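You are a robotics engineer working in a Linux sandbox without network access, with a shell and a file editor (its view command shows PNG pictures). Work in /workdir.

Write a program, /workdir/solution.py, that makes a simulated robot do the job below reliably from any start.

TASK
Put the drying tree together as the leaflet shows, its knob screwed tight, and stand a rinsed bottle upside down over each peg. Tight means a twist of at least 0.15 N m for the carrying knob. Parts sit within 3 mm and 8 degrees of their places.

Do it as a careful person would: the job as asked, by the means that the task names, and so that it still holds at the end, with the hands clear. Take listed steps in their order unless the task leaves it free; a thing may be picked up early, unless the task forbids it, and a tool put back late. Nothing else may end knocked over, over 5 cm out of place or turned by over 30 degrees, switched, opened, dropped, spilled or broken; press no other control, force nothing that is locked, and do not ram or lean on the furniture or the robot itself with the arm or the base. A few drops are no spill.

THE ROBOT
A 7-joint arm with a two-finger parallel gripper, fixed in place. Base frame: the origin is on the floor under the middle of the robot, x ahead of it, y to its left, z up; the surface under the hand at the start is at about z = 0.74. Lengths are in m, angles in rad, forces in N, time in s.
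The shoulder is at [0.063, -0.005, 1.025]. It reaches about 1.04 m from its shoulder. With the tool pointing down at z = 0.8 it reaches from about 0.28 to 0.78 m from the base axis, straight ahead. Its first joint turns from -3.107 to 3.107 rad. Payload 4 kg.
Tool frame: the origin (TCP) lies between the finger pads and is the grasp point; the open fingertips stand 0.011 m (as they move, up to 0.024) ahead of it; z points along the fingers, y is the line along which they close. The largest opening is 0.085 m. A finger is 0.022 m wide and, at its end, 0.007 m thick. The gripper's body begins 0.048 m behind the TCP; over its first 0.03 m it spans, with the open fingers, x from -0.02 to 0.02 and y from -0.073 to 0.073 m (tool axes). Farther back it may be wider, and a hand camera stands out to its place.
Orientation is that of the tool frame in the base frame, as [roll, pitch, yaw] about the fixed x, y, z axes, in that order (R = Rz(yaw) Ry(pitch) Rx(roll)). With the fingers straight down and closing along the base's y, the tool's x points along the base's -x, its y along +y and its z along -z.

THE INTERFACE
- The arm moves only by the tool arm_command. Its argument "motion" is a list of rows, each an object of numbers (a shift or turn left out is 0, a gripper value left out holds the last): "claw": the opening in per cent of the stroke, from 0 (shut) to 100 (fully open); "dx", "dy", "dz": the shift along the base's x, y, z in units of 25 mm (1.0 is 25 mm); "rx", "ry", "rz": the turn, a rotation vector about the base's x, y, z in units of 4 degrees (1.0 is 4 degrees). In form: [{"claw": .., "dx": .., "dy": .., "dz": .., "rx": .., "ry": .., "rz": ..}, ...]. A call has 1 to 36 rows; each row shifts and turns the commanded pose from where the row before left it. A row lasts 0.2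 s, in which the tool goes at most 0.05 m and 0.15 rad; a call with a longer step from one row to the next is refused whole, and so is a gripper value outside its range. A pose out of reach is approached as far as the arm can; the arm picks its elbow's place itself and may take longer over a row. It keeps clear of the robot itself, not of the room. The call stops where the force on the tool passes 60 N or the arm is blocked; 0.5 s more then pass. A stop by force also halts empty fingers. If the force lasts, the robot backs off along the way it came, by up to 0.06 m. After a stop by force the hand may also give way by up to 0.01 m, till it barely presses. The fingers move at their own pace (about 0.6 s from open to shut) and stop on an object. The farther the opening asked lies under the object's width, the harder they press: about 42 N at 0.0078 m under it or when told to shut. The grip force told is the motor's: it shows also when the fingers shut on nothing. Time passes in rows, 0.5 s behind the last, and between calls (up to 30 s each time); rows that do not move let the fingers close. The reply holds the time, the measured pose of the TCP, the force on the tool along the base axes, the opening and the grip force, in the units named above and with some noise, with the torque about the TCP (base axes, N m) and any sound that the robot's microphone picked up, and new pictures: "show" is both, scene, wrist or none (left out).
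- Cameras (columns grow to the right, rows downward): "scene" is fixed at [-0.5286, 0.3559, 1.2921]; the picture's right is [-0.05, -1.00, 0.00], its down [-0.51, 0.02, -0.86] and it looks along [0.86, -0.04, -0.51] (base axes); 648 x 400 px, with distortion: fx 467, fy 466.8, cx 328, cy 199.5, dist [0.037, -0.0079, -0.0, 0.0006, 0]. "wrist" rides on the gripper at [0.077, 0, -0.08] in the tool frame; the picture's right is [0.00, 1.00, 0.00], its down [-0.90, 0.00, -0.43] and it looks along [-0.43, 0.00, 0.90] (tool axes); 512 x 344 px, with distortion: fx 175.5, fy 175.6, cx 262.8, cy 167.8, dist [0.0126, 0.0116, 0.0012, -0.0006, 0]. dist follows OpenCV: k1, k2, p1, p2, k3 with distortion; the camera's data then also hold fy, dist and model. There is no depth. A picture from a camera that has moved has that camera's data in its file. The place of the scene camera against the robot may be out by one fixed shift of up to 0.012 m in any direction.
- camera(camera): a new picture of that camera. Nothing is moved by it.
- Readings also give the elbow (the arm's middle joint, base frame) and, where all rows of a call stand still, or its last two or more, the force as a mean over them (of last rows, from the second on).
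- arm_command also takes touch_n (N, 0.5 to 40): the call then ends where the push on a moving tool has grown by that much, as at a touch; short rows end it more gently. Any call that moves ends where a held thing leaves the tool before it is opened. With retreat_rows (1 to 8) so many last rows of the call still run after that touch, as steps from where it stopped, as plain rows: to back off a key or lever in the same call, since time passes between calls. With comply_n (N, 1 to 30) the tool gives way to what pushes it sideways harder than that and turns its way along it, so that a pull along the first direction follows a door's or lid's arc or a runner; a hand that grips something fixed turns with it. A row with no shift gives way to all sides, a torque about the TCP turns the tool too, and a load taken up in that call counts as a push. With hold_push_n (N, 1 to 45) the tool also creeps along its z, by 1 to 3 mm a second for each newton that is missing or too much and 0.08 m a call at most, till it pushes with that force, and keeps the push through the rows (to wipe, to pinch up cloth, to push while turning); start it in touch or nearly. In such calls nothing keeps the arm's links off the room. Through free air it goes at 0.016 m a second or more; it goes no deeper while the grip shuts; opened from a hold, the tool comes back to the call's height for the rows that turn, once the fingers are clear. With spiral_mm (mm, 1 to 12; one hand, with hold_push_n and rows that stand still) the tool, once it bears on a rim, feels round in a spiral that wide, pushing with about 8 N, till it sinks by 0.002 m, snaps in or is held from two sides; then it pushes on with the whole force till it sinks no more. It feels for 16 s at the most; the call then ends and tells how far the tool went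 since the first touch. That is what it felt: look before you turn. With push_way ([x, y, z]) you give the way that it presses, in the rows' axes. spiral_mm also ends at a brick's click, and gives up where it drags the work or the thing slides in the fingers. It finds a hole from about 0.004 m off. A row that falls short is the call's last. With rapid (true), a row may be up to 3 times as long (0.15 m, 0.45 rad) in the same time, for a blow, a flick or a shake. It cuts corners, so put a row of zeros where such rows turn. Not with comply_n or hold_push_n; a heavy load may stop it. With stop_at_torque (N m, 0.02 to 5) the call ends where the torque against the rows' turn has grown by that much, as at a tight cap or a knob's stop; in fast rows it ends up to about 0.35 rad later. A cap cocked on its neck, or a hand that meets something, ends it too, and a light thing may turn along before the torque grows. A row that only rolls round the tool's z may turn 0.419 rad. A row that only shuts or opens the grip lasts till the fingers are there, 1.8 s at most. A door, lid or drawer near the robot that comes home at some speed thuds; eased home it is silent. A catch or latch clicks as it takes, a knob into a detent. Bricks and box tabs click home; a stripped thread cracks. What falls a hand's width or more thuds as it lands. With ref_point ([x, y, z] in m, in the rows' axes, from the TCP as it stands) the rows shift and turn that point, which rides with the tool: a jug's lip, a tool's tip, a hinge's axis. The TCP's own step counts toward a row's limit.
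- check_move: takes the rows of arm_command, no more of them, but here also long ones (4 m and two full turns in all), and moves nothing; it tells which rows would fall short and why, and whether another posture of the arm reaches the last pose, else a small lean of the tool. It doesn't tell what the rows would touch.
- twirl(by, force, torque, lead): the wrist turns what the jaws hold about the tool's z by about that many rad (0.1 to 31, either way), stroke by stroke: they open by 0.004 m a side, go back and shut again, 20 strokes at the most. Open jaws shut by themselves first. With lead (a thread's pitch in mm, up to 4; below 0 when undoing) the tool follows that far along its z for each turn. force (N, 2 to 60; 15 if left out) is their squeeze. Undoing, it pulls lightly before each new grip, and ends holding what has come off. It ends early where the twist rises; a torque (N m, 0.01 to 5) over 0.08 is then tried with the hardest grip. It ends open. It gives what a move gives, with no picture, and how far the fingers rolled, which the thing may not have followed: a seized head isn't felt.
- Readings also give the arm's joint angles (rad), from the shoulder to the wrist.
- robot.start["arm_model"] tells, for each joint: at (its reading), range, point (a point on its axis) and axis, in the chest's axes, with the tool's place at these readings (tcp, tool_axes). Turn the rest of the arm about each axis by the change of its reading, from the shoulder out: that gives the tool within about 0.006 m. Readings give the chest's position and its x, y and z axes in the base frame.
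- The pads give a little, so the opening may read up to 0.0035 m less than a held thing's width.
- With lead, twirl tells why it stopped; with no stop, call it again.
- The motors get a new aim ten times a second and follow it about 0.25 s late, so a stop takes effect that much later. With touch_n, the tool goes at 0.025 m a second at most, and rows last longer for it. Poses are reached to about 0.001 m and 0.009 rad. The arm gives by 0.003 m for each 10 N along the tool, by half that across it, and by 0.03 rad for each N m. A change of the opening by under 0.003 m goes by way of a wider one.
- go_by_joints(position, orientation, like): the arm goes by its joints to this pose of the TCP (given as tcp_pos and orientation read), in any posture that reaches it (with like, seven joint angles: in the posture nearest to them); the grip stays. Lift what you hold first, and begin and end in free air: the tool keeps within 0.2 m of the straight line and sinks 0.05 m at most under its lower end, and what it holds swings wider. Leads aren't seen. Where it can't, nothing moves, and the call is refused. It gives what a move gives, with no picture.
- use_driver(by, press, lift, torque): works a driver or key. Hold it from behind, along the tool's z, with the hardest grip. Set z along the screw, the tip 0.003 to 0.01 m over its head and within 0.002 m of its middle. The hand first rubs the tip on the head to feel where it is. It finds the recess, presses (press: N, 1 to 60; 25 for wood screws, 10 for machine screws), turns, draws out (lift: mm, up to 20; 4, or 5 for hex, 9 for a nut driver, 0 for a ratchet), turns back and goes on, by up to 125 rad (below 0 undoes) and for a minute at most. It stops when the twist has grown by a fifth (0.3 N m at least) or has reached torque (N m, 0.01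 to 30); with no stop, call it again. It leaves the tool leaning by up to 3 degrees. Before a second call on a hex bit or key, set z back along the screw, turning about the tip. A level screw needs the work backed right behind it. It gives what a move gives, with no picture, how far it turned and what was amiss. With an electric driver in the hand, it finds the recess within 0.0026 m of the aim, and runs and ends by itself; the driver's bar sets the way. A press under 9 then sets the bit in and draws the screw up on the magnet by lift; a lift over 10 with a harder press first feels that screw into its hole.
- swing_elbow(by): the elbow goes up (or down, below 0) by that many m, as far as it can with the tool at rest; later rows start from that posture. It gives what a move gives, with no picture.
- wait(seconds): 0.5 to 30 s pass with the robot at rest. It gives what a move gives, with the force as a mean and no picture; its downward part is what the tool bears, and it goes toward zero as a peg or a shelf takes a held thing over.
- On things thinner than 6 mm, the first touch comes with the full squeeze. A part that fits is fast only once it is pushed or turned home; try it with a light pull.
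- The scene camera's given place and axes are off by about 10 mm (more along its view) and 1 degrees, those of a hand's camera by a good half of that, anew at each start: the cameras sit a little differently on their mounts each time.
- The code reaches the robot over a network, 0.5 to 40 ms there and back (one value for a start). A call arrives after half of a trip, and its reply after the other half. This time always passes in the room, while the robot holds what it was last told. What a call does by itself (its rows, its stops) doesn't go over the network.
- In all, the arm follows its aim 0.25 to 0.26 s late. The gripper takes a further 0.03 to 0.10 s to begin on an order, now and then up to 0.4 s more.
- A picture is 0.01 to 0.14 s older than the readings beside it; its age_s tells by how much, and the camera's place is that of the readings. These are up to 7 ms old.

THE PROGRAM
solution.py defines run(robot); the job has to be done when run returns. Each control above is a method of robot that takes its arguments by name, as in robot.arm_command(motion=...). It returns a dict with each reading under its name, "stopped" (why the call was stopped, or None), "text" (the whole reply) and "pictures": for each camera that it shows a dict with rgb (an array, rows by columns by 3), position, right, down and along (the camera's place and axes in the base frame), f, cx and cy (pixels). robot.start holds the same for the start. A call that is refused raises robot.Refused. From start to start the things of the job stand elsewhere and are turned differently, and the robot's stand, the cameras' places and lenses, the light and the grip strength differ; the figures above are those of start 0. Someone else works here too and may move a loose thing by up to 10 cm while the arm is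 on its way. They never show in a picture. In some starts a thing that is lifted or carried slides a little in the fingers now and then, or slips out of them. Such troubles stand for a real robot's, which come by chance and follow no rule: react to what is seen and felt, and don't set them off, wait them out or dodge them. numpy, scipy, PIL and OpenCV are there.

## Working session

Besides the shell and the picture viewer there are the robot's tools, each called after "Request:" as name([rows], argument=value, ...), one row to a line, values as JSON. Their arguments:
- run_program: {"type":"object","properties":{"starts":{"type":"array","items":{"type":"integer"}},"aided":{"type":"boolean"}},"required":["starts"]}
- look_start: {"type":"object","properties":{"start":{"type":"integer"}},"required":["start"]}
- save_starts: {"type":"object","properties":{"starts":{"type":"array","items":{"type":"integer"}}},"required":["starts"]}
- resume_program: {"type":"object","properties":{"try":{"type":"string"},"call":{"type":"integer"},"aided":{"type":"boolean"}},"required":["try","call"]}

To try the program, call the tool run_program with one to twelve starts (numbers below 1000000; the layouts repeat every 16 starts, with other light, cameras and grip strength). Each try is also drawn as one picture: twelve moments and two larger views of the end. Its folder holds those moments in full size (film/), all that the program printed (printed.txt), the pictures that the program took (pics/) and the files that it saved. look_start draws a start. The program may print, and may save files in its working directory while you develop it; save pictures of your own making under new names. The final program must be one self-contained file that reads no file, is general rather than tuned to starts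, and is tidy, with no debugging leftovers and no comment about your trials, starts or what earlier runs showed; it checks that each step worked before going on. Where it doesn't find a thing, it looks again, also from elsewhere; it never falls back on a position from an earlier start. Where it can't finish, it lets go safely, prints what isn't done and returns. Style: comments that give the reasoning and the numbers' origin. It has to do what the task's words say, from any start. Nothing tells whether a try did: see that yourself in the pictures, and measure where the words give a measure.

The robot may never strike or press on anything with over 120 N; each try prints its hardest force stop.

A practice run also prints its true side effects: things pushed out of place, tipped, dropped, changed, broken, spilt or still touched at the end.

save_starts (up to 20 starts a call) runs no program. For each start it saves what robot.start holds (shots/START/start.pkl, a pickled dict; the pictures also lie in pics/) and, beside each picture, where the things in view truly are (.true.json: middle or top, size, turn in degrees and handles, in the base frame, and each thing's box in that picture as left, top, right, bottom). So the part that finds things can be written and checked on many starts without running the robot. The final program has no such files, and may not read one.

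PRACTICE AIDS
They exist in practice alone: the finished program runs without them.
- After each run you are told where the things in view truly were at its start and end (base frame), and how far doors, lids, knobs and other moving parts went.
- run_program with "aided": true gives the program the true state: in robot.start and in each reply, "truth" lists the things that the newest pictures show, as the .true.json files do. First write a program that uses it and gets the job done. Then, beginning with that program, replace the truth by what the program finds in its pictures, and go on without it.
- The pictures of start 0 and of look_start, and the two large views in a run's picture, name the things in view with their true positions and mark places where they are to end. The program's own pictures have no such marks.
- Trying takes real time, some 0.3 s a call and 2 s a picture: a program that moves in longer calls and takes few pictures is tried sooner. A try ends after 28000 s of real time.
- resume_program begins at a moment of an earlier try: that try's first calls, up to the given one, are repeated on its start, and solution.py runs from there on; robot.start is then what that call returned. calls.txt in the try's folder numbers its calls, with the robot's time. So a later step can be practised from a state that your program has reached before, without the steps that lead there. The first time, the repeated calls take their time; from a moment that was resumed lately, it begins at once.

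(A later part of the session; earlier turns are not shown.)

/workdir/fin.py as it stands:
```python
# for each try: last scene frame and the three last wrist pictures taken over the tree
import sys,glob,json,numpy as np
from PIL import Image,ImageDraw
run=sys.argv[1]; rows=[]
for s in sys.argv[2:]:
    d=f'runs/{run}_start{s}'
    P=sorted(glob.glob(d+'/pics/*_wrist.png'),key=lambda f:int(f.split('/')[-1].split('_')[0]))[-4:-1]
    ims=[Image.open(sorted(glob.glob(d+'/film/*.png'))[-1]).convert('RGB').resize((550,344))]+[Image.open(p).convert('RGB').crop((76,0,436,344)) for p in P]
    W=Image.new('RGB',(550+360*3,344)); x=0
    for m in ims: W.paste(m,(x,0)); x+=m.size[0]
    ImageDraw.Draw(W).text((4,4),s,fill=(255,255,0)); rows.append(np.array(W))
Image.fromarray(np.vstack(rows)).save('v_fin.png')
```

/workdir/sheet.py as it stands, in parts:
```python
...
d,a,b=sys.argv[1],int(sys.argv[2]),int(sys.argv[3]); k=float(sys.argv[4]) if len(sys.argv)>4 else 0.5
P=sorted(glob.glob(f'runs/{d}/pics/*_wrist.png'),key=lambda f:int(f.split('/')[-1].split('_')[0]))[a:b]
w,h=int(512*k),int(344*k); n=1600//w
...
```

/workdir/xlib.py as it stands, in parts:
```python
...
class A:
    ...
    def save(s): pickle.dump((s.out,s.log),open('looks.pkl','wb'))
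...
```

Request:
run_program(starts=[610008,620009,630010,640011,651234,662345,673456,684567,695678,706789,717890,728901])

```text
start 610008: the program ran to its end; ended at 897 s after 368 calls; force stops 0; side effects: none; picture: runs/036_start610008/film.png
truly, at the start (base frame, m): drip dish middle [0.317, 0.395, 0.821], turned -44.0 degrees; large peg star middle [0.189, 0.76, 0.771], turned -44.0 degrees; spacer sleeve middle [0.489, 0.332, 0.775], turned 81.0 degrees; small peg star middle [0.335, 0.661, 0.771], turned -19.0 degrees; rinsed bottle middle [0.041, 0.633, 0.764], turned -49.0 degrees; rinsed bottle middle [0.08, 0.587, 0.764], turned -49.0 degrees; rinsed bottle middle [0.119, 0.542, 0.764], turned -49.0 degrees; rinsed bottle middle [0.158, 0.496, 0.764], turned -49.0 degrees; rinsed bottle middle [0.408, 0.235, 0.764], turned -45.0 degrees; rinsed bottle middle [0.451, 0.192, 0.764], turned -45.0 degrees; rinsed bottle middle [0.493, 0.15, 0.764], turned -45.0 degrees; rinsed bottle middle [0.536, 0.108, 0.764], turned -45.0 degrees; carrying knob middle [0.4, 0.526, 0.774], turned 133.0 degrees; bottle tray middle [0.472, 0.171, 0.747], turned -45.0 degrees; drying tree leaflet middle [0.703, 0.342, 0.873], turned -44.0 degrees
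truly, at the end (base frame, m): drip dish middle [0.317, 0.395, 0.821], turned -44.0 degrees; large peg star middle [0.317, 0.395, 0.793], turned -44.0 degrees; spacer sleeve middle [0.318, 0.395, 0.827], turned 134.0 degrees; small peg star middle [0.317, 0.395, 0.893], turned -45.0 degrees; rinsed bottle middle [0.317, 0.482, 0.825], turned -123.0 degrees; rinsed bottle middle [0.319, 0.31, 0.825], turned 2.0 degrees; rinsed bottle middle [0.401, 0.396, 0.825], turned 39.0 degrees; rinsed bottle middle [0.231, 0.394, 0.825], turned -126.0 degrees; rinsed bottle middle [0.349, 0.364, 0.925], turned 20.0 degrees; rinsed bottle middle [0.288, 0.425, 0.925], turned -130.0 degrees; rinsed bottle middle [0.287, 0.364, 0.925], turned -1.0 degrees; rinsed bottle middle [0.35, 0.426, 0.925], turned -75.0 degrees; carrying knob middle [0.317, 0.395, 0.921], turned 39.0 degrees; drying tree leaflet middle [0.703, 0.342, 0.873], turned -44.0 degrees; bottle tray middle [0.474, 0.168, 0.747], turned -45.0 degrees
The tree and its bottles are up.

start 620009: the program ran to its end; ended at 962 s after 373 calls; force stops 0; side effects: none; picture: runs/036_start620009/film.png
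truly, at the start (base frame, m): drip dish middle [0.372, 0.28, 0.821], turned -44.0 degrees; large peg star middle [0.274, 0.641, 0.771], turned -147.0 degrees; spacer sleeve middle [0.53, 0.438, 0.775], turned -129.0 degrees; small peg star middle [0.447, 0.516, 0.771], turned -122.0 degrees; rinsed bottle middle [0.074, 0.543, 0.764], turned -44.0 degrees; rinsed bottle middle [0.117, 0.501, 0.764], turned -44.0 degrees; rinsed bottle middle [0.16, 0.46, 0.764], turned -44.0 degrees; rinsed bottle middle [0.203, 0.418, 0.764], turned -44.0 degrees; rinsed bottle middle [0.486, 0.092, 0.764], turned -38.0 degrees; rinsed bottle middle [0.533, 0.054, 0.764], turned -38.0 degrees; rinsed bottle middle [0.58, 0.017, 0.764], turned -38.0 degrees; rinsed bottle middle [0.627, -0.02, 0.764], turned -38.0 degrees; carrying knob middle [0.541, 0.217, 0.774], turned -52.0 degrees; bottle tray middle [0.557, 0.036, 0.747], turned -38.0 degrees; drying tree leaflet middle [0.739, 0.237, 0.873], turned -45.0 degrees
truly, at the end (base frame, m): drip dish middle [0.372, 0.28, 0.821], turned -44.0 degrees; large peg star middle [0.373, 0.28, 0.793], turned 137.0 degrees; spacer sleeve middle [0.372, 0.279, 0.827], turned -133.0 degrees; small peg star middle [0.372, 0.279, 0.893], turned -132.0 degrees; rinsed bottle middle [0.287, 0.277, 0.825], turned -119.0 degrees; rinsed bottle middle [0.375, 0.194, 0.825], turned 15.0 degrees; rinsed bottle middle [0.343, 0.247, 0.925], turned 34.0 degrees; rinsed bottle middle [0.404, 0.251, 0.925], turned 23.0 degrees; rinsed bottle middle [0.34, 0.31, 0.925], turned -127.0 degrees; rinsed bottle middle [0.403, 0.313, 0.925], turned -12.0 degrees; rinsed bottle middle [0.371, 0.364, 0.825], turned -132.0 degrees; rinsed bottle middle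 [0.458, 0.283, 0.825], turned 28.0 degrees; carrying knob middle [0.372, 0.28, 0.921], turned -54.0 degrees; bottle tray middle [0.557, 0.035, 0.747], turned -38.0 degrees; drying tree leaflet middle [0.739, 0.237, 0.873], turned -45.0 degrees
The tree and its bottles are up.

start 630010: the program ran to its end; ended at 1106 s after 479 calls; force stops 0; side effects: none; picture: runs/036_start630010/film.png
truly, at the start (base frame, m): drip dish middle [0.315, 0.343, 0.821], turned -44.0 degrees; large peg star middle [0.172, 0.751, 0.771], turned 124.0 degrees; spacer sleeve middle [0.59, -0.035, 0.775], turned -145.0 degrees; small peg star middle [0.309, 0.628, 0.771], turned -53.0 degrees; rinsed bottle middle [-0.01, 0.641, 0.764], turned -56.0 degrees; rinsed bottle middle [0.024, 0.591, 0.764], turned -56.0 degrees; rinsed bottle middle [0.057, 0.542, 0.764], turned -56.0 degrees; rinsed bottle middle [0.091, 0.492, 0.764], turned -56.0 degrees; rinsed bottle middle [0.409, 0.182, 0.764], turned -45.0 degrees; rinsed bottle middle [0.451, 0.14, 0.764], turned -45.0 degrees; rinsed bottle middle [0.493, 0.098, 0.764], turned -45.0 degrees; rinsed bottle middle [0.536, 0.055, 0.764], turned -45.0 degrees; carrying knob middle [0.443, 0.484, 0.774], turned -91.0 degrees; bottle tray middle [0.041, 0.567, 0.747], turned -56.0 degrees
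truly, at the end (base frame, m): drip dish middle [0.315, 0.343, 0.821], turned -44.0 degrees; large peg star middle [0.315, 0.343, 0.793], turned 137.0 degrees; spacer sleeve middle [0.315, 0.343, 0.827], turned -134.0 degrees; small peg star middle [0.315, 0.343, 0.893], turned -43.0 degrees; rinsed bottle middle [0.312, 0.429, 0.825], turned -133.0 degrees; rinsed bottle middle [0.318, 0.259, 0.825], turned 9.0 degrees; rinsed bottle middle [0.23, 0.339, 0.825], turned -135.0 degrees; rinsed bottle middle [0.346, 0.314, 0.925], turned 7.0 degrees; rinsed bottle middle [0.284, 0.374, 0.925], turned -136.0 degrees; rinsed bottle middle [0.285, 0.311, 0.925], turned 0.0 degrees; rinsed bottle middle [0.345, 0.376, 0.925], turned -5.0 degrees; carrying knob middle [0.315, 0.343, 0.921], turned -93.0 degrees; bottle tray middle [0.041, 0.566, 0.747], turned -56.0 degrees
The tree and its bottles are up.

start 640011: the program ran to its end; ended at 967 s after 385 calls; force stops 0; side effects: none; picture: runs/036_start640011/film.png
truly, at the start (base frame, m): drip dish middle [0.431, 0.361, 0.821], turned -44.0 degrees; large peg star middle [0.326, 0.759, 0.771], turned 163.0 degrees; spacer sleeve middle [0.584, 0.443, 0.775], turned 26.0 degrees; small peg star middle [0.502, 0.604, 0.771], turned -127.0 degrees; rinsed bottle middle [0.124, 0.631, 0.764], turned -36.0 degrees; rinsed bottle middle [0.173, 0.596, 0.764], turned -36.0 degrees; rinsed bottle middle [0.222, 0.561, 0.764], turned -36.0 degrees; rinsed bottle middle [0.27, 0.526, 0.764], turned -36.0 degrees; rinsed bottle middle [0.545, 0.155, 0.764], turned -44.0 degrees; rinsed bottle middle [0.588, 0.114, 0.764], turned -44.0 degrees; rinsed bottle middle [0.631, 0.072, 0.764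], turned -44.0 degrees; rinsed bottle middle [0.674, 0.03, 0.764], turned -44.0 degrees; carrying knob middle [0.708, 0.162, 0.774], turned 43.0 degrees; bottle tray middle [0.609, 0.093, 0.747], turned -44.0 degrees
truly, at the end (base frame, m): drip dish middle [0.43, 0.358, 0.821], turned -49.0 degrees; large peg star middle [0.43, 0.359, 0.793], turned 41.0 degrees; spacer sleeve middle [0.43, 0.358, 0.827], turned 40.0 degrees; small peg star middle [0.43, 0.358, 0.893], turned -139.0 degrees; rinsed bottle middle [0.434, 0.444, 0.825], turned -114.0 degrees; rinsed bottle middle [0.513, 0.353, 0.825], turned 23.0 degrees; rinsed bottle middle [0.344, 0.365, 0.825], turned -93.0 degrees; rinsed bottle middle [0.403, 0.389, 0.925], turned -92.0 degrees; rinsed bottle middle [0.458, 0.326, 0.925], turned 23.0 degrees; rinsed bottle middle [0.462, 0.387, 0.925], turned -28.0 degrees; rinsed bottle middle [0.396, 0.329, 0.925], turned 12.0 degrees; rinsed bottle middle [0.423, 0.274, 0.825], turned 18.0 degrees; carrying knob middle [0.43, 0.358, 0.921], turned 66.0 degrees; bottle tray middle [0.609, 0.092, 0.747], turned -44.0 degrees
The tree and its bottles are up.

start 651234: the program ran to its end; ended at 884 s after 374 calls; force stops 0; side effects: none; picture: runs/036_start651234/film.png
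truly, at the start (base frame, m): drip dish middle [0.402, 0.081, 0.821], turned 174.0 degrees; large peg star middle [0.577, 0.461, 0.771], turned 156.0 degrees; spacer sleeve middle [0.581, 0.059, 0.775], turned -7.0 degrees; small peg star middle [0.619, 0.241, 0.771], turned 162.0 degrees; rinsed bottle middle [0.371, 0.469, 0.764], turned -87.0 degrees; rinsed bottle middle [0.375, 0.409, 0.764], turned -87.0 degrees; rinsed bottle middle [0.377, 0.349, 0.764], turned -87.0 degrees; rinsed bottle middle [0.38, 0.289, 0.764], turned -87.0 degrees; rinsed bottle middle [0.376, -0.157, 0.764], turned -72.0 degrees; rinsed bottle middle [0.394, -0.214, 0.764], turned -72.0 degrees; rinsed bottle middle [0.413, -0.271, 0.764], turned -72.0 degrees; rinsed bottle middle [0.431, -0.328, 0.764], turned -72.0 degrees; carrying knob middle [0.678, 0.12, 0.774], turned 165.0 degrees; bottle tray middle [0.376, 0.379, 0.747], turned -87.0 degrees
truly, at the end (base frame, m): drip dish middle [0.402, 0.081, 0.821], turned 174.0 degrees; large peg star middle [0.402, 0.081, 0.793], turned 175.0 degrees; spacer sleeve middle [0.402, 0.081, 0.827], turned -4.0 degrees; small peg star middle [0.402, 0.081, 0.893], turned 176.0 degrees; rinsed bottle middle [0.468, 0.136, 0.825], turned -168.0 degrees; rinsed bottle middle [0.336, 0.025, 0.825], turned 4.0 degrees; rinsed bottle middle [0.346, 0.145, 0.825], turned -146.0 degrees; rinsed bottle middle [0.358, 0.084, 0.925], turned -153.0 degrees; rinsed bottle middle [0.398, 0.037, 0.925], turned -14.0 degrees; rinsed bottle middle [0.405, 0.126, 0.925], turned -162.0 degrees; rinsed bottle middle [0.445, 0.079, 0.925], turned 25.0 degrees; rinsed bottle middle [0.457, 0.017, 0.825], turned 2.0 degrees; carrying knob middle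 [0.402, 0.081, 0.921], turned 108.0 degrees; bottle tray middle [0.376, 0.379, 0.747], turned -87.0 degrees
The tree and its bottles are up.

start 662345: the program ran to its end; ended at 944 s after 385 calls; force stops 0; side effects: none; picture: runs/036_start662345/film.png
truly, at the start (base frame, m): drip dish middle [0.372, 0.28, 0.821], turned -44.0 degrees; large peg star middle [0.274, 0.641, 0.771], turned -147.0 degrees; spacer sleeve middle [0.53, 0.438, 0.775], turned -129.0 degrees; small peg star middle [0.447, 0.516, 0.771], turned -122.0 degrees; rinsed bottle middle [0.074, 0.543, 0.764], turned -44.0 degrees; rinsed bottle middle [0.117, 0.501, 0.764], turned -44.0 degrees; rinsed bottle middle [0.16, 0.46, 0.764], turned -44.0 degrees; rinsed bottle middle [0.203, 0.418, 0.764], turned -44.0 degrees; rinsed bottle middle [0.486, 0.092, 0.764], turned -38.0 degrees; rinsed bottle middle [0.533, 0.054, 0.764], turned -38.0 degrees; rinsed bottle middle [0.58, 0.017, 0.764], turned -38.0 degrees; rinsed bottle middle [0.627, -0.02, 0.764], turned -38.0 degrees; carrying knob middle [0.541, 0.217, 0.774], turned -52.0 degrees; bottle tray middle [0.139, 0.481, 0.747], turned -44.0 degrees
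truly, at the end (base frame, m): drip dish middle [0.372, 0.28, 0.821], turned -44.0 degrees; large peg star middle [0.372, 0.28, 0.793], turned 140.0 degrees; spacer sleeve middle [0.373, 0.28, 0.827], turned -132.0 degrees; small peg star middle [0.373, 0.28, 0.893], turned -132.0 degrees; rinsed bottle middle [0.288, 0.273, 0.825], turned -123.0 degrees; rinsed bottle middle [0.38, 0.194, 0.825], turned 14.0 degrees; rinsed bottle middle [0.402, 0.313, 0.925], turned -15.0 degrees; rinsed bottle middle [0.404, 0.25, 0.925], turned 39.0 degrees; rinsed bottle middle [0.34, 0.309, 0.925], turned -134.0 degrees; rinsed bottle middle [0.344, 0.247, 0.925], turned 15.0 degrees; rinsed bottle middle [0.364, 0.366, 0.825], turned -119.0 degrees; rinsed bottle middle [0.459, 0.286, 0.825], turned 35.0 degrees; carrying knob middle [0.372, 0.28, 0.921], turned -90.0 degrees; bottle tray middle [0.139, 0.48, 0.747], turned -44.0 degrees
The tree and its bottles are up.

start 673456: the program ran to its end; ended at 947 s after 382 calls; force stops 0; side effects: none; picture: runs/036_start673456/film.png
truly, at the start (base frame, m): drip dish middle [0.311, 0.361, 0.821], turned -45.0 degrees; large peg star middle [0.203, 0.646, 0.771], turned -65.0 degrees; spacer sleeve middle [0.593, 0.169, 0.775], turned 123.0 degrees; small peg star middle [0.437, 0.526, 0.771], turned -61.0 degrees; rinsed bottle middle [-0.031, 0.601, 0.764], turned -46.0 degrees; rinsed bottle middle [0.011, 0.558, 0.764], turned -46.0 degrees; rinsed bottle middle [0.052, 0.515, 0.764], turned -46.0 degrees; rinsed bottle middle [0.094, 0.472, 0.764], turned -46.0 degrees; rinsed bottle middle [0.408, 0.157, 0.764], turned -36.0 degrees; rinsed bottle middle [0.457, 0.122, 0.764],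 turned -36.0 degrees; rinsed bottle middle [0.505, 0.086, 0.764], turned -36.0 degrees; rinsed bottle middle [0.553, 0.05, 0.764], turned -36.0 degrees; carrying knob middle [0.527, 0.267, 0.774], turned -148.0 degrees; drying tree leaflet middle [0.669, 0.308, 0.873], turned -45.0 degrees; bottle tray middle [0.481, 0.104, 0.747], turned -36.0 degrees
truly, at the end (base frame, m): drip dish middle [0.311, 0.361, 0.821], turned -45.0 degrees; large peg star middle [0.311, 0.36, 0.793], turned -133.0 degrees; spacer sleeve middle [0.311, 0.36, 0.827], turned 137.0 degrees; small peg star middle [0.311, 0.361, 0.893], turned -43.0 degrees; rinsed bottle middle [0.307, 0.446, 0.825], turned -117.0 degrees; rinsed bottle middle [0.316, 0.276, 0.825], turned 23.0 degrees; rinsed bottle middle [0.397, 0.365, 0.825], turned 33.0 degrees; rinsed bottle middle [0.341, 0.393, 0.925], turned -14.0 degrees; rinsed bottle middle [0.345, 0.332, 0.925], turned 0.0 degrees; rinsed bottle middle [0.278, 0.391, 0.925], turned -135.0 degrees; rinsed bottle middle [0.281, 0.329, 0.925], turned 2.0 degrees; rinsed bottle middle [0.225, 0.356, 0.825], turned -128.0 degrees; carrying knob middle [0.311, 0.361, 0.921], turned 168.0 degrees; drying tree leaflet middle [0.669, 0.308, 0.873], turned -45.0 degrees; bottle tray middle [0.481, 0.104, 0.747], turned -37.0 degrees
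Trouble: the large peg star is no longer where it was
The tree and its bottles are up.

start 684567: the program ran to its end; ended at 1128 s after 469 calls; force stops 0; side effects: none; picture: runs/036_start684567/film.png
truly, at the start (base frame, m): drip dish middle [0.453, 0.361, 0.821], turned -45.0 degrees; large peg star middle [0.283, 0.715, 0.771], turned -144.0 degrees; spacer sleeve middle [0.726, -0.032, 0.775], turned -101.0 degrees; small peg star middle [0.477, 0.59, 0.771], turned 22.0 degrees; rinsed bottle middle [0.109, 0.611, 0.764], turned -46.0 degrees; rinsed bottle middle [0.151, 0.568, 0.764], turned -46.0 degrees; rinsed bottle middle [0.192, 0.524, 0.764], turned -46.0 degrees; rinsed bottle middle [0.234, 0.481, 0.764], turned -46.0 degrees; rinsed bottle middle [0.522, 0.187, 0.764], turned -47.0 degrees; rinsed bottle middle [0.563, 0.143, 0.764], turned -47.0 degrees; rinsed bottle middle [0.603, 0.099, 0.764], turned -47.0 degrees; rinsed bottle middle [0.644, 0.055, 0.764], turned -47.0 degrees; carrying knob middle [0.7, 0.189, 0.774], turned -1.0 degrees; bottle tray middle [0.583, 0.121, 0.747], turned -47.0 degrees
truly, at the end (base frame, m): drip dish middle [0.452, 0.36, 0.821], turned -46.0 degrees; large peg star middle [0.452, 0.359, 0.793], turned -137.0 degrees; spacer sleeve middle [0.452, 0.36, 0.827], turned -136.0 degrees; small peg star middle [0.452, 0.36, 0.893], turned 45.0 degrees; rinsed bottle middle [0.538, 0.359, 0.825], turned 38.0 degrees; rinsed bottle middle [0.368, 0.361, 0.825], turned -113.0 degrees; rinsed bottle middle [0.484, 0.391, 0.925], turned -75.0 degrees; rinsed bottle middle [0.483, 0.329, 0.925], turned 6.0 degrees; rinsed bottle middle [0.421, 0.392, 0.925], turned -99.0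 degrees; rinsed bottle middle [0.422, 0.33, 0.925], turned 6.0 degrees; rinsed bottle middle [0.451, 0.273, 0.825], turned 0.0 degrees; rinsed bottle middle [0.456, 0.445, 0.825], turned -119.0 degrees; carrying knob middle [0.452, 0.36, 0.921], turned -10.0 degrees; bottle tray middle [0.583, 0.121, 0.747], turned -47.0 degrees
Trouble: the spacer sleeve caught 85 mm over its seat
The tree and its bottles are up.

start 695678: the program ran to its end; ended at 921 s after 380 calls; force stops 0; side effects: none; picture: runs/036_start695678/film.png
truly, at the start (base frame, m): drip dish middle [0.344, 0.436, 0.821], turned -42.0 degrees; large peg star middle [0.213, 0.833, 0.771], turned 85.0 degrees; spacer sleeve middle [0.642, 0.255, 0.775], turned 78.0 degrees; small peg star middle [0.457, 0.69, 0.771], turned 176.0 degrees; rinsed bottle middle [0.018, 0.72, 0.764], turned -52.0 degrees; rinsed bottle middle [0.055, 0.673, 0.764], turned -52.0 degrees; rinsed bottle middle [0.092, 0.626, 0.764], turned -52.0 degrees; rinsed bottle middle [0.129, 0.579, 0.764], turned -52.0 degrees; rinsed bottle middle [0.473, 0.267, 0.764], turned -50.0 degrees; rinsed bottle middle [0.511, 0.221, 0.764], turned -50.0 degrees; rinsed bottle middle [0.55, 0.175, 0.764], turned -50.0 degrees; rinsed bottle middle [0.588, 0.13, 0.764], turned -50.0 degrees; carrying knob middle [0.579, 0.335, 0.774], turned 26.0 degrees; bottle tray middle [0.531, 0.198, 0.747], turned -50.0 degrees; drying tree leaflet middle [0.704, 0.414, 0.873], turned -45.0 degrees
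truly, at the end (base frame, m): drip dish middle [0.344, 0.436, 0.821], turned -42.0 degrees; large peg star middle [0.344, 0.436, 0.793], turned 138.0 degrees; spacer sleeve middle [0.345, 0.435, 0.827], turned 138.0 degrees; small peg star middle [0.344, 0.436, 0.893], turned 137.0 degrees; rinsed bottle middle [0.348, 0.351, 0.825], turned -8.0 degrees; rinsed bottle middle [0.341, 0.522, 0.825], turned -107.0 degrees; rinsed bottle middle [0.429, 0.44, 0.825], turned 46.0 degrees; rinsed bottle middle [0.258, 0.431, 0.825], turned -115.0 degrees; rinsed bottle middle [0.376, 0.408, 0.925], turned 15.0 degrees; rinsed bottle middle [0.313, 0.465, 0.925], turned -119.0 degrees; rinsed bottle middle [0.374, 0.469, 0.925], turned -44.0 degrees; rinsed bottle middle [0.313, 0.404, 0.925], turned 16.0 degrees; carrying knob middle [0.344, 0.436, 0.921], turned 42.0 degrees; bottle tray middle [0.531, 0.198, 0.747], turned -50.0 degrees; drying tree leaflet middle [0.704, 0.414, 0.873], turned -45.0 degrees
The tree and its bottles are up.

start 706789: the program ran to its end; ended at 986 s after 432 calls; force stops 0; side effects: none; picture: runs/036_start706789/film.png
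truly, at the start (base frame, m): drip dish middle [0.416, -0.015, 0.821], turned -92.0 degrees; large peg star middle [0.586, 0.367, 0.771], turned -93.0 degrees; spacer sleeve middle [0.605, -0.012, 0.775], turned -25.0 degrees; small peg star middle [0.652, 0.191, 0.771], turned 86.0 degrees; rinsed bottle middle [0.385, 0.401, 0.764], turned -100.0 degrees; rinsed bottle middle [0.375, 0.342, 0.764], turned -100.0 degrees; rinsed bottle middle [0.365, 0.282, 0.764], turned -100.0 degrees; rinsed bottle middle [0.355, 0.223, 0.764], turned -100.0 degrees; rinsed bottle middle [0.387, -0.19, 0.764], turned -88.0 degrees; rinsed bottle middle [0.389, -0.25, 0.764], turned -88.0 degrees; rinsed bottle middle [0.391, -0.31, 0.764], turned -88.0 degrees; rinsed bottle middle [0.393, -0.37, 0.764], turned -88.0 degrees; carrying knob middle [0.505, -0.25, 0.774], turned -80.0 degrees; drying tree leaflet middle [0.646, -0.304, 0.873], turned -90.0 degrees; bottle tray middle [0.39, -0.28, 0.747], turned -88.0 degrees
truly, at the end (base frame, m): drip dish middle [0.416, -0.015, 0.821], turned -92.0 degrees; large peg star middle [0.416, -0.015, 0.793], turned -91.0 degrees; spacer sleeve middle [0.415, -0.015, 0.827], turned -1.0 degrees; small peg star middle [0.416, -0.015, 0.893], turned 89.0 degrees; rinsed bottle middle [0.476, -0.077, 0.825], turned -7.0 degrees; rinsed bottle middle [0.356, 0.048, 0.825], turned -167.0 degrees; rinsed bottle middle [0.459, -0.015, 0.925], turned 172.0 degrees; rinsed bottle middle [0.418, 0.03, 0.925], turned -160.0 degrees; rinsed bottle middle [0.414, -0.059, 0.925], turned -24.0 degrees; rinsed bottle middle [0.372, -0.014, 0.925], turned -49.0 degrees; rinsed bottle middle [0.354, -0.075, 0.825], turned -25.0 degrees; rinsed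 bottle middle [0.478, 0.045, 0.825], turned -166.0 degrees; carrying knob middle [0.416, -0.015, 0.921], turned -107.0 degrees; drying tree leaflet middle [0.646, -0.304, 0.873], turned -90.0 degrees; bottle tray middle [0.39, -0.28, 0.747], turned -88.0 degrees
Trouble: the spacer sleeve caught 90 mm over its seat
The tree and its bottles are up.

start 717890: the program ran to its end; ended at 1043 s after 438 calls; force stops 0; side effects: none; picture: runs/036_start717890/film.png
truly, at the start (base frame, m): drip dish middle [0.402, 0.081, 0.821], turned 174.0 degrees; large peg star middle [0.577, 0.461, 0.771], turned 156.0 degrees; spacer sleeve middle [0.581, 0.059, 0.775], turned -7.0 degrees; small peg star middle [0.619, 0.241, 0.771], turned 162.0 degrees; rinsed bottle middle [0.371, 0.469, 0.764], turned -87.0 degrees; rinsed bottle middle [0.375, 0.409, 0.764], turned -87.0 degrees; rinsed bottle middle [0.377, 0.349, 0.764], turned -87.0 degrees; rinsed bottle middle [0.38, 0.289, 0.764], turned -87.0 degrees; rinsed bottle middle [0.376, -0.157, 0.764], turned -72.0 degrees; rinsed bottle middle [0.394, -0.214, 0.764], turned -72.0 degrees; rinsed bottle middle [0.413, -0.271, 0.764], turned -72.0 degrees; rinsed bottle middle [0.431, -0.328, 0.764], turned -72.0 degrees; carrying knob middle [0.678, 0.12, 0.774], turned 165.0 degrees; drying tree leaflet middle [0.641, -0.205, 0.873], turned -90.0 degrees; bottle tray middle [0.404, -0.243, 0.747], turned -72.0 degrees
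truly, at the end (base frame, m): drip dish middle [0.402, 0.081, 0.821], turned 174.0 degrees; large peg star middle [0.402, 0.081, 0.793], turned 175.0 degrees; spacer sleeve middle [0.402, 0.081, 0.827], turned -4.0 degrees; small peg star middle [0.402, 0.081, 0.893], turned 175.0 degrees; rinsed bottle middle [0.468, 0.138, 0.825], turned 158.0 degrees; rinsed bottle middle [0.336, 0.026, 0.825], turned 1.0 degrees; rinsed bottle middle [0.348, 0.146, 0.825], turned -147.0 degrees; rinsed bottle middle [0.36, 0.084, 0.925], turned -157.0 degrees; rinsed bottle middle [0.398, 0.037, 0.925], turned -13.0 degrees; rinsed bottle middle [0.407, 0.125, 0.925], turned -165.0 degrees; rinsed bottle middle [0.445, 0.08, 0.925], turned 24.0 degrees; rinsed bottle middle [0.458, 0.017, 0.825], turned 3.0 degrees; carrying knob middle [0.402, 0.081, 0.921], turned 86.0 degrees; drying tree leaflet middle [0.641, -0.205, 0.873], turned -90.0 degrees; bottle tray middle [0.404, -0.244, 0.747], turned -72.0 degrees
The tree and its bottles are up.

start 728901: the program ran to its end; ended at 874 s after 373 calls; force stops 0; side effects: none; picture: runs/036_start728901/film.png
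truly, at the start (base frame, m): drip dish middle [0.416, -0.015, 0.821], turned -92.0 degrees; large peg star middle [0.586, 0.367, 0.771], turned -93.0 degrees; spacer sleeve middle [0.605, -0.012, 0.775], turned -25.0 degrees; small peg star middle [0.652, 0.191, 0.771], turned 86.0 degrees; rinsed bottle middle [0.385, 0.401, 0.764], turned -100.0 degrees; rinsed bottle middle [0.375, 0.342, 0.764], turned -100.0 degrees; rinsed bottle middle [0.365, 0.282, 0.764], turned -100.0 degrees; rinsed bottle middle [0.355, 0.223, 0.764], turned -100.0 degrees; rinsed bottle middle [0.387, -0.19, 0.764], turned -88.0 degrees; rinsed bottle middle [0.389, -0.25, 0.764], turned -88.0 degrees; rinsed bottle middle [0.391, -0.31, 0.764], turned -88.0 degrees; rinsed bottle middle [0.393, -0.37, 0.764], turned -88.0 degrees; carrying knob middle [0.505, -0.25, 0.774], turned -80.0 degrees; drying tree leaflet middle [0.646, -0.304, 0.873], turned -90.0 degrees; bottle tray middle [0.39, -0.28, 0.747], turned -88.0 degrees
truly, at the end (base frame, m): drip dish middle [0.416, -0.015, 0.821], turned -92.0 degrees; large peg star middle [0.417, -0.015, 0.793], turned -91.0 degrees; spacer sleeve middle [0.416, -0.015, 0.827], turned -2.0 degrees; small peg star middle [0.416, -0.015, 0.893], turned 88.0 degrees; rinsed bottle middle [0.476, -0.076, 0.825], turned -7.0 degrees; rinsed bottle middle [0.357, 0.047, 0.825], turned -165.0 degrees; rinsed bottle middle [0.459, -0.016, 0.925], turned 172.0 degrees; rinsed bottle middle [0.417, 0.03, 0.925], turned -160.0 degrees; rinsed bottle middle [0.415, -0.059, 0.925], turned -24.0 degrees; rinsed bottle middle [0.371, -0.014, 0.925], turned -49.0 degrees; rinsed bottle middle [0.355, -0.075, 0.825], turned -26.0 degrees; rinsed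 bottle middle [0.479, 0.044, 0.825], turned -169.0 degrees; carrying knob middle [0.416, -0.015, 0.921], turned -115.0 degrees; drying tree leaflet middle [0.646, -0.304, 0.873], turned -90.0 degrees; bottle tray middle [0.389, -0.281, 0.747], turned -88.0 degrees
The tree and its bottles are up.
```

```bash
cd /workdir; cat > m36.py <<'E'
import numpy as np
D={
610008:[(317,395,-44),(317,395,-44),(318,395,134),(317,395,-45),(317,395),[(317,482),(319,310),(401,396),(231,394)],[(349,364),(288,425),(287,364),(350,426)]],
620009:[(372,280,-44),(373,280,137),(372,279,-133),(372,279,-132),(372,280),[(287,277),(375,194),(371,364),(458,283)],[(343,247),(404,251),(340,310),(403,313)]],
630010:[(315,343,-44),(315,343,137),(315,343,-134),(315,343,-43),(315,343),[(312,429),(318,259),(230,339)],[(346,314),(284,374),(285,311),(345,376)]],
640011:[(430,358,-49),(430,359,41),(430,358,40),(430,358,-139),(430,358),[(434,444),(513,353),(344,365),(423,274)],[(403,389),(458,326),(462,387),(396,329)]],
651234:[(402,81,174),(402,81,175),(402,81,-4),(402,81,176),(402,81),[(468,136),(336,25),(346,145),(457,17)],[(358,84),(398,37),(405,126),(445,79)]],
662345:[(372,280,-44),(372,280,140),(373,280,-132),(373,280,-132),(372,280),[(288,273),(380,194),(364,366),(459,286)],[(402,313),(404,250),(340,309),(344,247)]],
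673456:[(311,361,-45),(311,360,-133),(311,360,137),(311,361,-43),(311,361),[(307,446),(316,276),(397,365),(225,356)],[(341,393),(345,332),(278,391),(281,329)]],
684567:[(452,360,-46),(452,359,-137),(452,360,-136),(452,360,45),(452,360),[(538,359),(368,361),(451,273),(456,445)],[(484,391),(483,329),(421,392),(422,330)]],
695678:[(344,436,-42),(344,436,138),(345,435,138),(344,436,137),(344,436),[(348,351),(341,522),(429,440),(258,431)],[(376,408),(313,465),(374,469),(313,404)]],
706789:[(416,-15,-92),(416,-15,-91),(415,-15,-1),(416,-15,89),(416,-15),[(476,-77),(356,48),(354,-75),(478,45)],[(459,-15),(418,30),(414,-59),(372,-14)]],
717890:[(402,81,174),(402,81,175),(402,81,-4),(402,81,175),(402,81),[(468,138),(336,26),(348,146),(458,17)],[(360,84),(398,37),(407,125),(445,80)]],
728901:[(416,-15,-92),(417,-15,-91),(416,-15,-2),(416,-15,88),(416,-15),[(476,-76),(357,47),(355,-75),(479,44)],[(459,-16),(417,30),(415,-59),(371,-14)]],
}
exec(open('m33.py').read().split('}\n',1)[1])
E
python3 m36.py; python3 fin.py 036 630010 640011 684567 706789; for s in 640011 630010; do echo $s; awk '{print $1,$2,$4}' runs/036_start$s/calls.txt | grep -v arm_command | tr '\n' ';' | sed 's/go_by_joints/g/g' | cut -c1-900; done; ls runs/036_start640011 runs/036_start640011/film
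```

```text
610008 ['0.0/0', '1.0/-2', '0.0/-1'] knob 0.0 to own peg [1.8 1.1 2.  0.5 0.9 2.4 1.1 1.9] max to nominal 2.7
620009 ['1.0/1', '1.0/1', '1.0/2'] knob 0.0 to own peg [0.1 1.  2.2 0.9 0.8 1.6 1.7 2. ] max to nominal 2.1
630010 ['0.0/1', '0.0/0', '0.0/1'] knob 0.0 to own peg [0.1 1.9 1.4 1.6 1.5 0.2 0.8] max to nominal 2.7
640011 ['1.0/0', '0.0/-1', '0.0/0'] knob 0.0 to own peg [2.1 2.8 0.2 1.3 2.9 1.5 1.2 0.8] max to nominal 3.0
651234 ['0.0/1', '0.0/2', '0.0/2'] knob 0.0 to own peg [0.3 0.7 2.  1.9 0.1 0.9 1.1 1.4] max to nominal 3.4
662345 ['0.0/4', '1.0/2', '1.0/2'] knob 0.0 to own peg [1.7 0.6 0.6 2.  0.5 1.8 0.5 0.5] max to nominal 6.5
673456 ['1.0/2', '1.0/2', '0.0/2'] knob 0.0 to own peg [1.  2.8 2.  1.  0.2 2.1 0.8 0.2] max to nominal 5.1
684567 ['1.0/-1', '0.0/0', '0.0/1'] knob 0.0 to own peg [3.  2.2 2.  1.  0.9 0.2 0.9 1.6] max to nominal 2.7
695678 ['0.0/0', '1.4/0', '0.0/-1'] knob 0.0 to own peg [1.  1.5 1.  0.5 2.  1.6 0.8 1. ] max to nominal 1.8
706789 ['0.0/1', '1.0/1', '0.0/1'] knob 0.0 to own peg [0.3 1.2 0.3 0.3 1.3 1.6 1.2 0.2] max to nominal 1.8
717890 ['0.0/1', '0.0/2', '0.0/1'] knob 0.0 to own peg [1.7 0.3 1.6 2.  2.  0.2 1.2 3. ] max to nominal 3.7
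728901 ['1.0/1', '0.0/0', '0.0/0'] knob 0.0 to own peg [1.1 0.3 0.3 0.8 1.1 1.2 0.5 1.2] max to nominal 2.3
640011
10 20.1 g;11 23.2 g;13 27.5 g;15 33.3 g;17 38.2 g;19 43.2 g;21 48.1 g;23 56.0 g;25 59.9 g;27 63.7 g;29 68.9 g;30 71.6 g;33 104.4 g;34 106.5 g;35 108.7 g;37 110.7 check_move;43 125.3 g;44 126.3 g;58 165.1 g;60 166.2 check_move;66 177.2 g;67 178.4 g;81 206.3 g;83 207.5 check_move;89 218.5 g;90 219.7 g;104 241.9 g;105 244.9 g;107 245.9 check_move;113 256.3 g;114 257.6 g;131 274.7 wait;133 276.4 wait;143 348.8 twirl;144 349.6 swing_elbow;145 415.8 twirl;146 416.7 swing_elbow;147 494.7 twirl;148 495.9 swing_elbow;153 501.7 g;154 516.0 g;156 517.0 check_move;162 529.2 g;163 532.4 g;164 533.8 g;178 552.9 g;179 558.2 g;180 563.5 g;182 564.5 check_move;188 576.3 g;189 579.6 g;190 581.2 g;204 602.0 g;205 607.3 g;206 612.5 g;207 613.6 g;209 614.6 check_move;215 630.2 g;216 636.1 g;217 637.7 g;231 657.8 g;232 663.6 g;233 669.5 g;234 670.5 g;236 671.5 check_move;242 684.3 g;243 688.1 g;244 689.2 g;25
630010
10 20.5 g;12 25.5 g;14 31.0 g;16 35.9 g;18 40.8 g;20 45.7 g;22 53.9 g;24 56.9 g;25 59.0 g;27 63.4 g;28 65.5 g;30 72.1 g;31 75.2 g;33 108.3 g;35 124.8 g;38 133.1 g;40 134.4 check_move;46 145.1 g;47 147.2 g;48 148.2 g;62 172.9 g;64 173.9 check_move;70 184.7 g;71 186.7 g;85 208.9 g;87 210.2 check_move;93 221.2 g;94 222.5 g;108 241.8 g;109 245.1 g;110 246.4 g;112 247.3 check_move;118 257.4 g;119 259.6 g;120 260.6 g;129 270.3 wait;131 272.1 wait;141 350.4 twirl;142 351.3 swing_elbow;143 411.5 twirl;144 412.3 swing_elbow;145 464.5 twirl;146 466.1 swing_elbow;151 471.7 g;152 477.3 g;153 482.9 g;155 483.8 check_move;161 495.8 g;162 498.5 g;163 499.9 g;177 517.5 g;178 520.4 g;179 523.1 g;181 524.0 check_move;187 536.7 g;188 541.3 g;189 545.9 g;190 547.6 g;204 567.3 g;205 571.8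 g;206 576.2 g;207 577.3 g;209 578.3 check_move;215 593.3 g;216 598.9 g;217 600.4 g;231 619.8 g;232 625.1 g;233 630.5 g;23
runs/036_start640011:
calls.txt
film
film.png
pics
printed.txt
solution.py

runs/036_start640011/film:
00_0s.png
01_27s.png
02_56s.png
03_109s.png
04_142s.png
05_184s.png
06_218s.png
07_273s.png
08_521s.png
09_645s.png
10_800s.png
11_967s.png
```

View /workdir/v_fin.png

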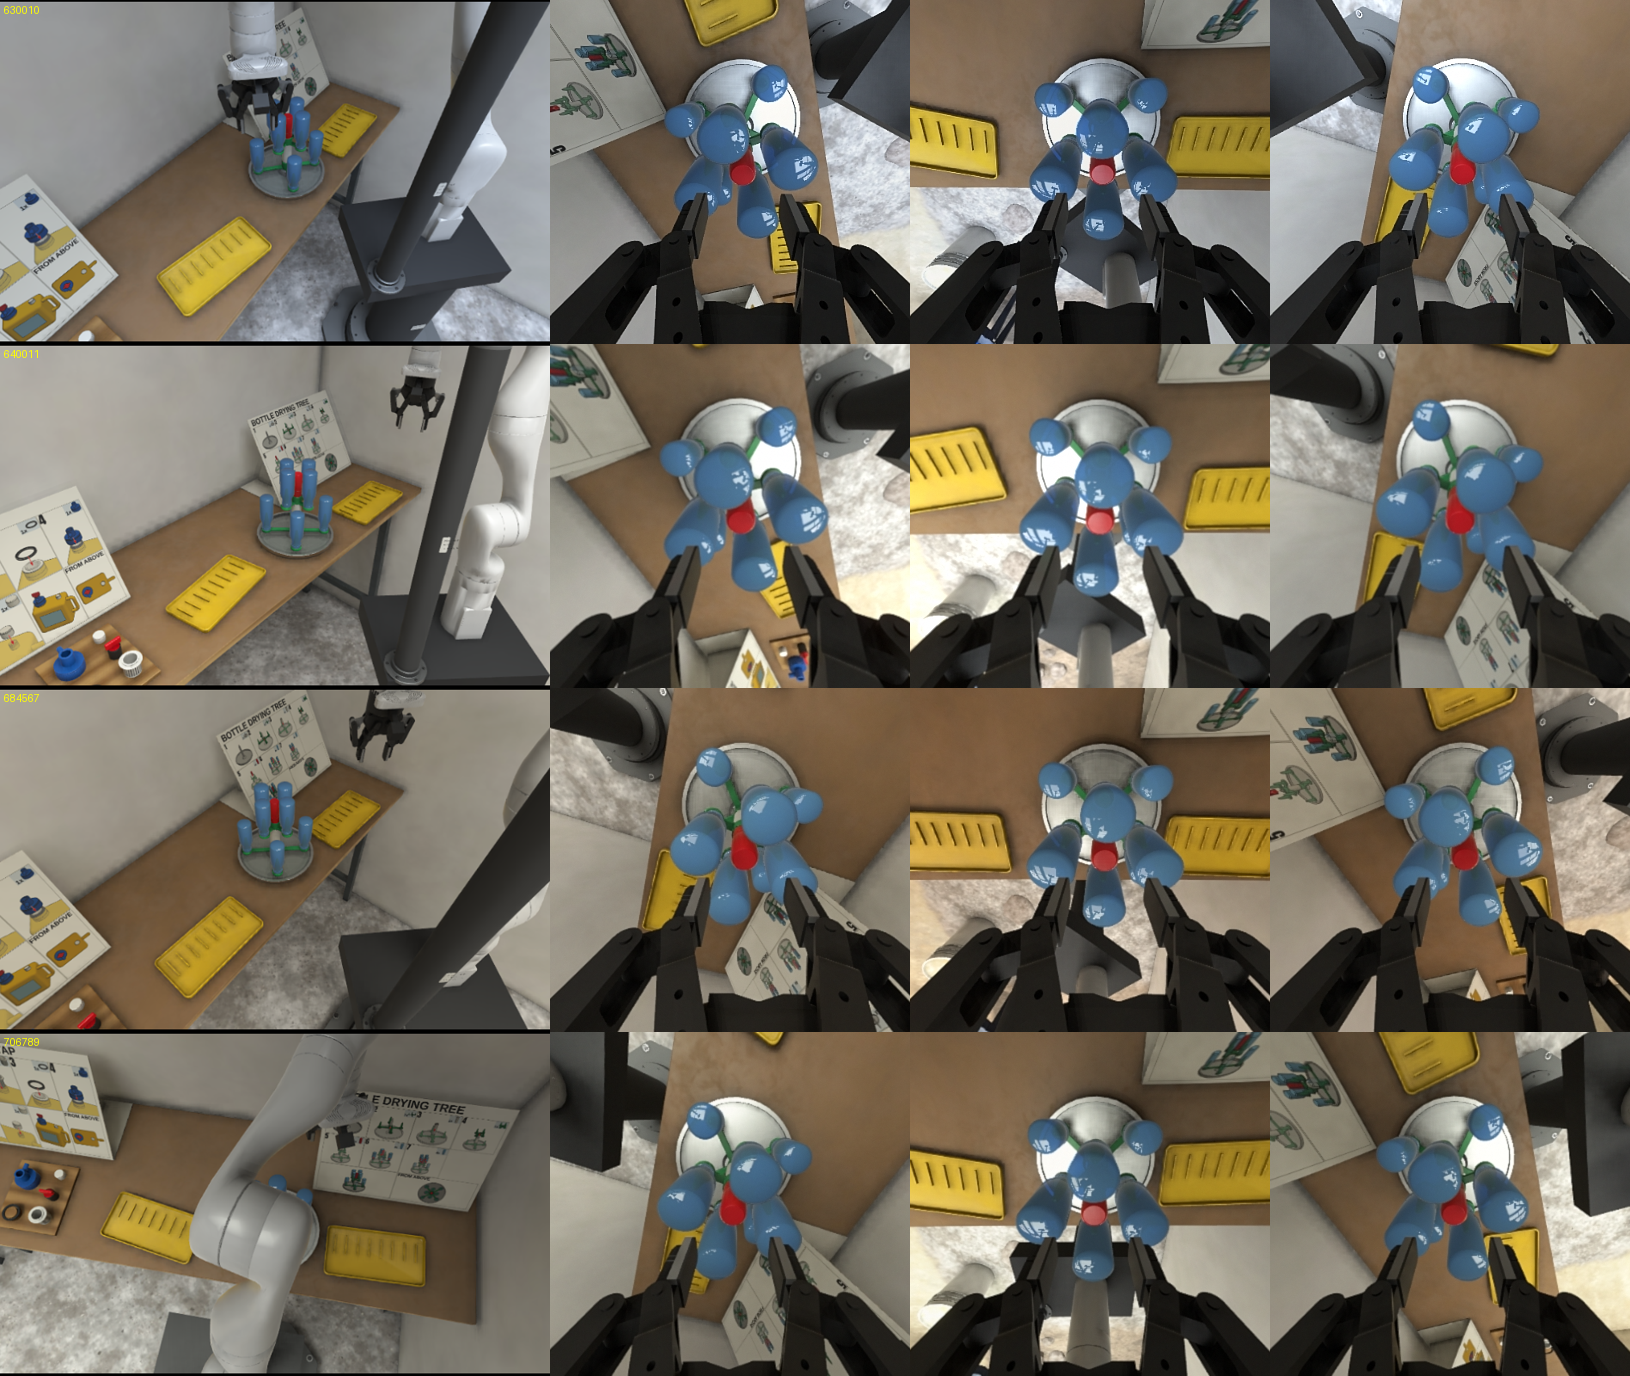

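View /workdir/runs/036_start662345/film.png

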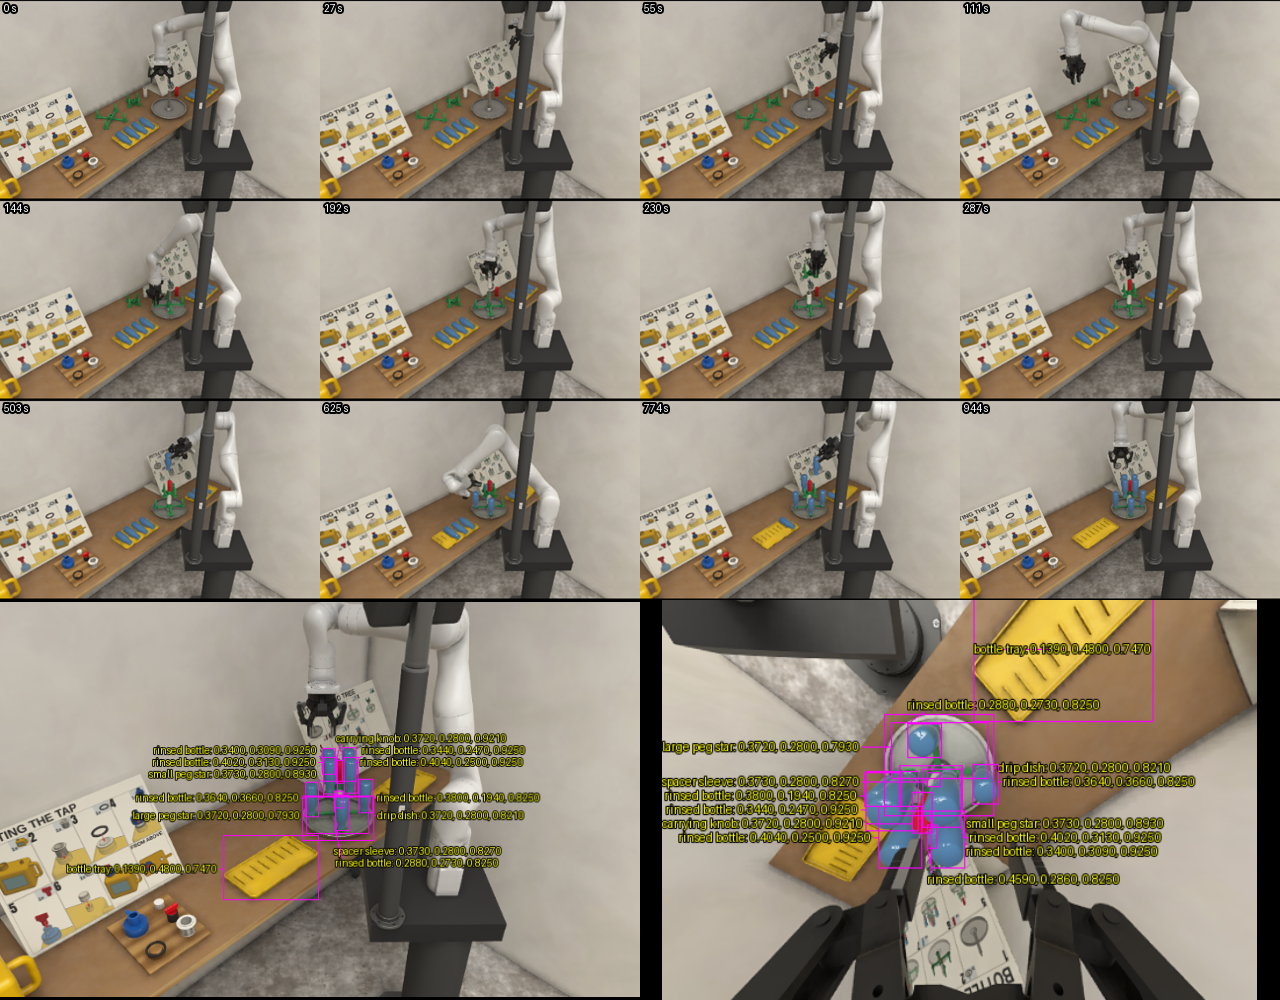

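```bash
cd /workdir; cat sheet.py; for s in 684567 706789 640011; do echo $s; ls runs/036_start$s/pics/*_wrist.png | sed 's/.*\///; s/_wrist.png//' | head -62 | tr '\n' ' '; echo; awk '$4!="arm_command"{print $1,$4}' runs/036_start$s/calls.txt | head -60| sed 's/go_by_joints/g/;s/check_move/CM/' | tr '\n' ';'; echo; done
```

```text
import sys,glob,numpy as np
from PIL import Image,ImageDraw
d,a,b=sys.argv[1],int(sys.argv[2]),int(sys.argv[3]); k=float(sys.argv[4]) if len(sys.argv)>4 else 0.5
P=sorted(glob.glob(f'runs/{d}/pics/*_wrist.png'),key=lambda f:int(f.split('/')[-1].split('_')[0]))[a:b]
w,h=int(512*k),int(344*k); n=1600//w
W=Image.new('RGB',(w*n,h*((len(P)+n-1)//n)))
for i,p in enumerate(P):
    m=Image.open(p).convert('RGB').resize((w,h)); ImageDraw.Draw(m).text((3,3),'%d #%s'%(a+i,p.split('/')[-1].split('_')[0]),fill=(255,255,0)); W.paste(m,(w*(i%n),h*(i//n)))
W.save(sys.argv[5] if len(sys.argv)>5 else 'v_sheet.png')
684567
000 002 006 008 011 014 016 020 022 025 028 031 033 036 040 043 046 049 052 055 059 064 069 071 078 081 085 091 094 096 101 107 111 115 120 125 129 140 143 145 147 149 151 155 160 164 166 171 176 180 185 190 193 197 202 206 208 214 218 223 226 231 
10 g;12 g;14 g;16 g;18 g;20 g;22 g;24 g;26 g;28 g;29 g;31 g;33 g;35 g;37 g;39 g;42 g;44 CM;50 g;51 g;65 g;67 CM;73 g;110 g;116 g;118 g;122 g;124 g;126 g;129 g;131 CM;137 g;168 g;170 CM;176 g;177 g;199 g;200 g;202 CM;208 g;209 g;218 wait;220 wait;230 twirl;231 swing_elbow;232 twirl;233 swing_elbow;234 twirl;239 g;240 g;242 CM;248 g;249 g;250 g;264 g;265 g;266 g;268 CM;274 g;275 g;
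706789
000 002 006 008 011 014 017 019 022 025 027 031 035 037 041 048 054 059 061 069 072 077 082 086 088 094 098 102 107 111 116 120 132 135 137 139 141 144 148 153 156 158 165 168 172 178 182 184 191 194 198 204 208 210 214 223 226 237 242 247 254 256 
10 g;12 g;14 g;16 g;18 g;20 g;22 g;24 g;25 g;27 g;29 g;30 g;33 g;34 g;35 g;37 CM;43 g;44 g;58 g;60 CM;66 g;101 g;108 g;110 g;114 g;116 g;118 g;121 g;123 CM;129 g;143 g;145 CM;151 g;152 g;166 g;167 g;169 CM;175 g;176 g;185 wait;187 wait;197 twirl;198 twirl;199 twirl;204 g;205 g;206 g;208 CM;214 g;215 g;216 g;217 g;231 g;232 g;233 g;235 CM;241 g;242 g;243 g;244 g;
640011
000 002 006 008 011 015 018 021 023 026 029 032 034 037 041 048 054 059 061 069 073 077 082 087 089 096 100 103 109 114 116 123 126 131 136 140 143 146 150 155 164 167 181 185 191 196 198 204 207 213 218 224 226 232 235 242 247 252 254 261 264 270 
10 g;11 g;13 g;15 g;17 g;19 g;21 g;23 g;25 g;27 g;29 g;30 g;33 g;34 g;35 g;37 CM;43 g;44 g;58 g;60 CM;66 g;67 g;81 g;83 CM;89 g;90 g;104 g;105 g;107 CM;113 g;114 g;131 wait;133 wait;143 twirl;144 swing_elbow;145 twirl;146 swing_elbow;147 twirl;148 swing_elbow;153 g;154 g;156 CM;162 g;163 g;164 g;178 g;179 g;180 g;182 CM;188 g;189 g;190 g;204 g;205 g;206 g;207 g;209 CM;215 g;216 g;217 g;
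```

```bash
cd /workdir; cat > l18.py <<'E'
import sys,glob,numpy as np
from PIL import Image,ImageDraw
rows=[]
for d,idx in (('036_start684567',[21,22,23,24,25,30,37,38,39]),('036_start706789',[18,19,20,21,22,26,32,33,34]),('036_start640011',[33,34,35,36,37,38,39,40,41])):
    P=sorted(glob.glob(f'runs/{d}/pics/*_wrist.png'),key=lambda f:int(f.split('/')[-1].split('_')[0])); t=[]
    for i in idx:
        m=Image.open(P[i]).convert('RGB').crop((173,60,353,344)); ImageDraw.Draw(m).text((3,3),'#'+P[i].split('/')[-1][:3],fill=(255,255,0)); t.append(np.array(m))
    rows.append(np.hstack(t))
Image.fromarray(np.vstack(rows)).save('v_l1.png')
E
python3 l18.py
```

```text
(no output)
```

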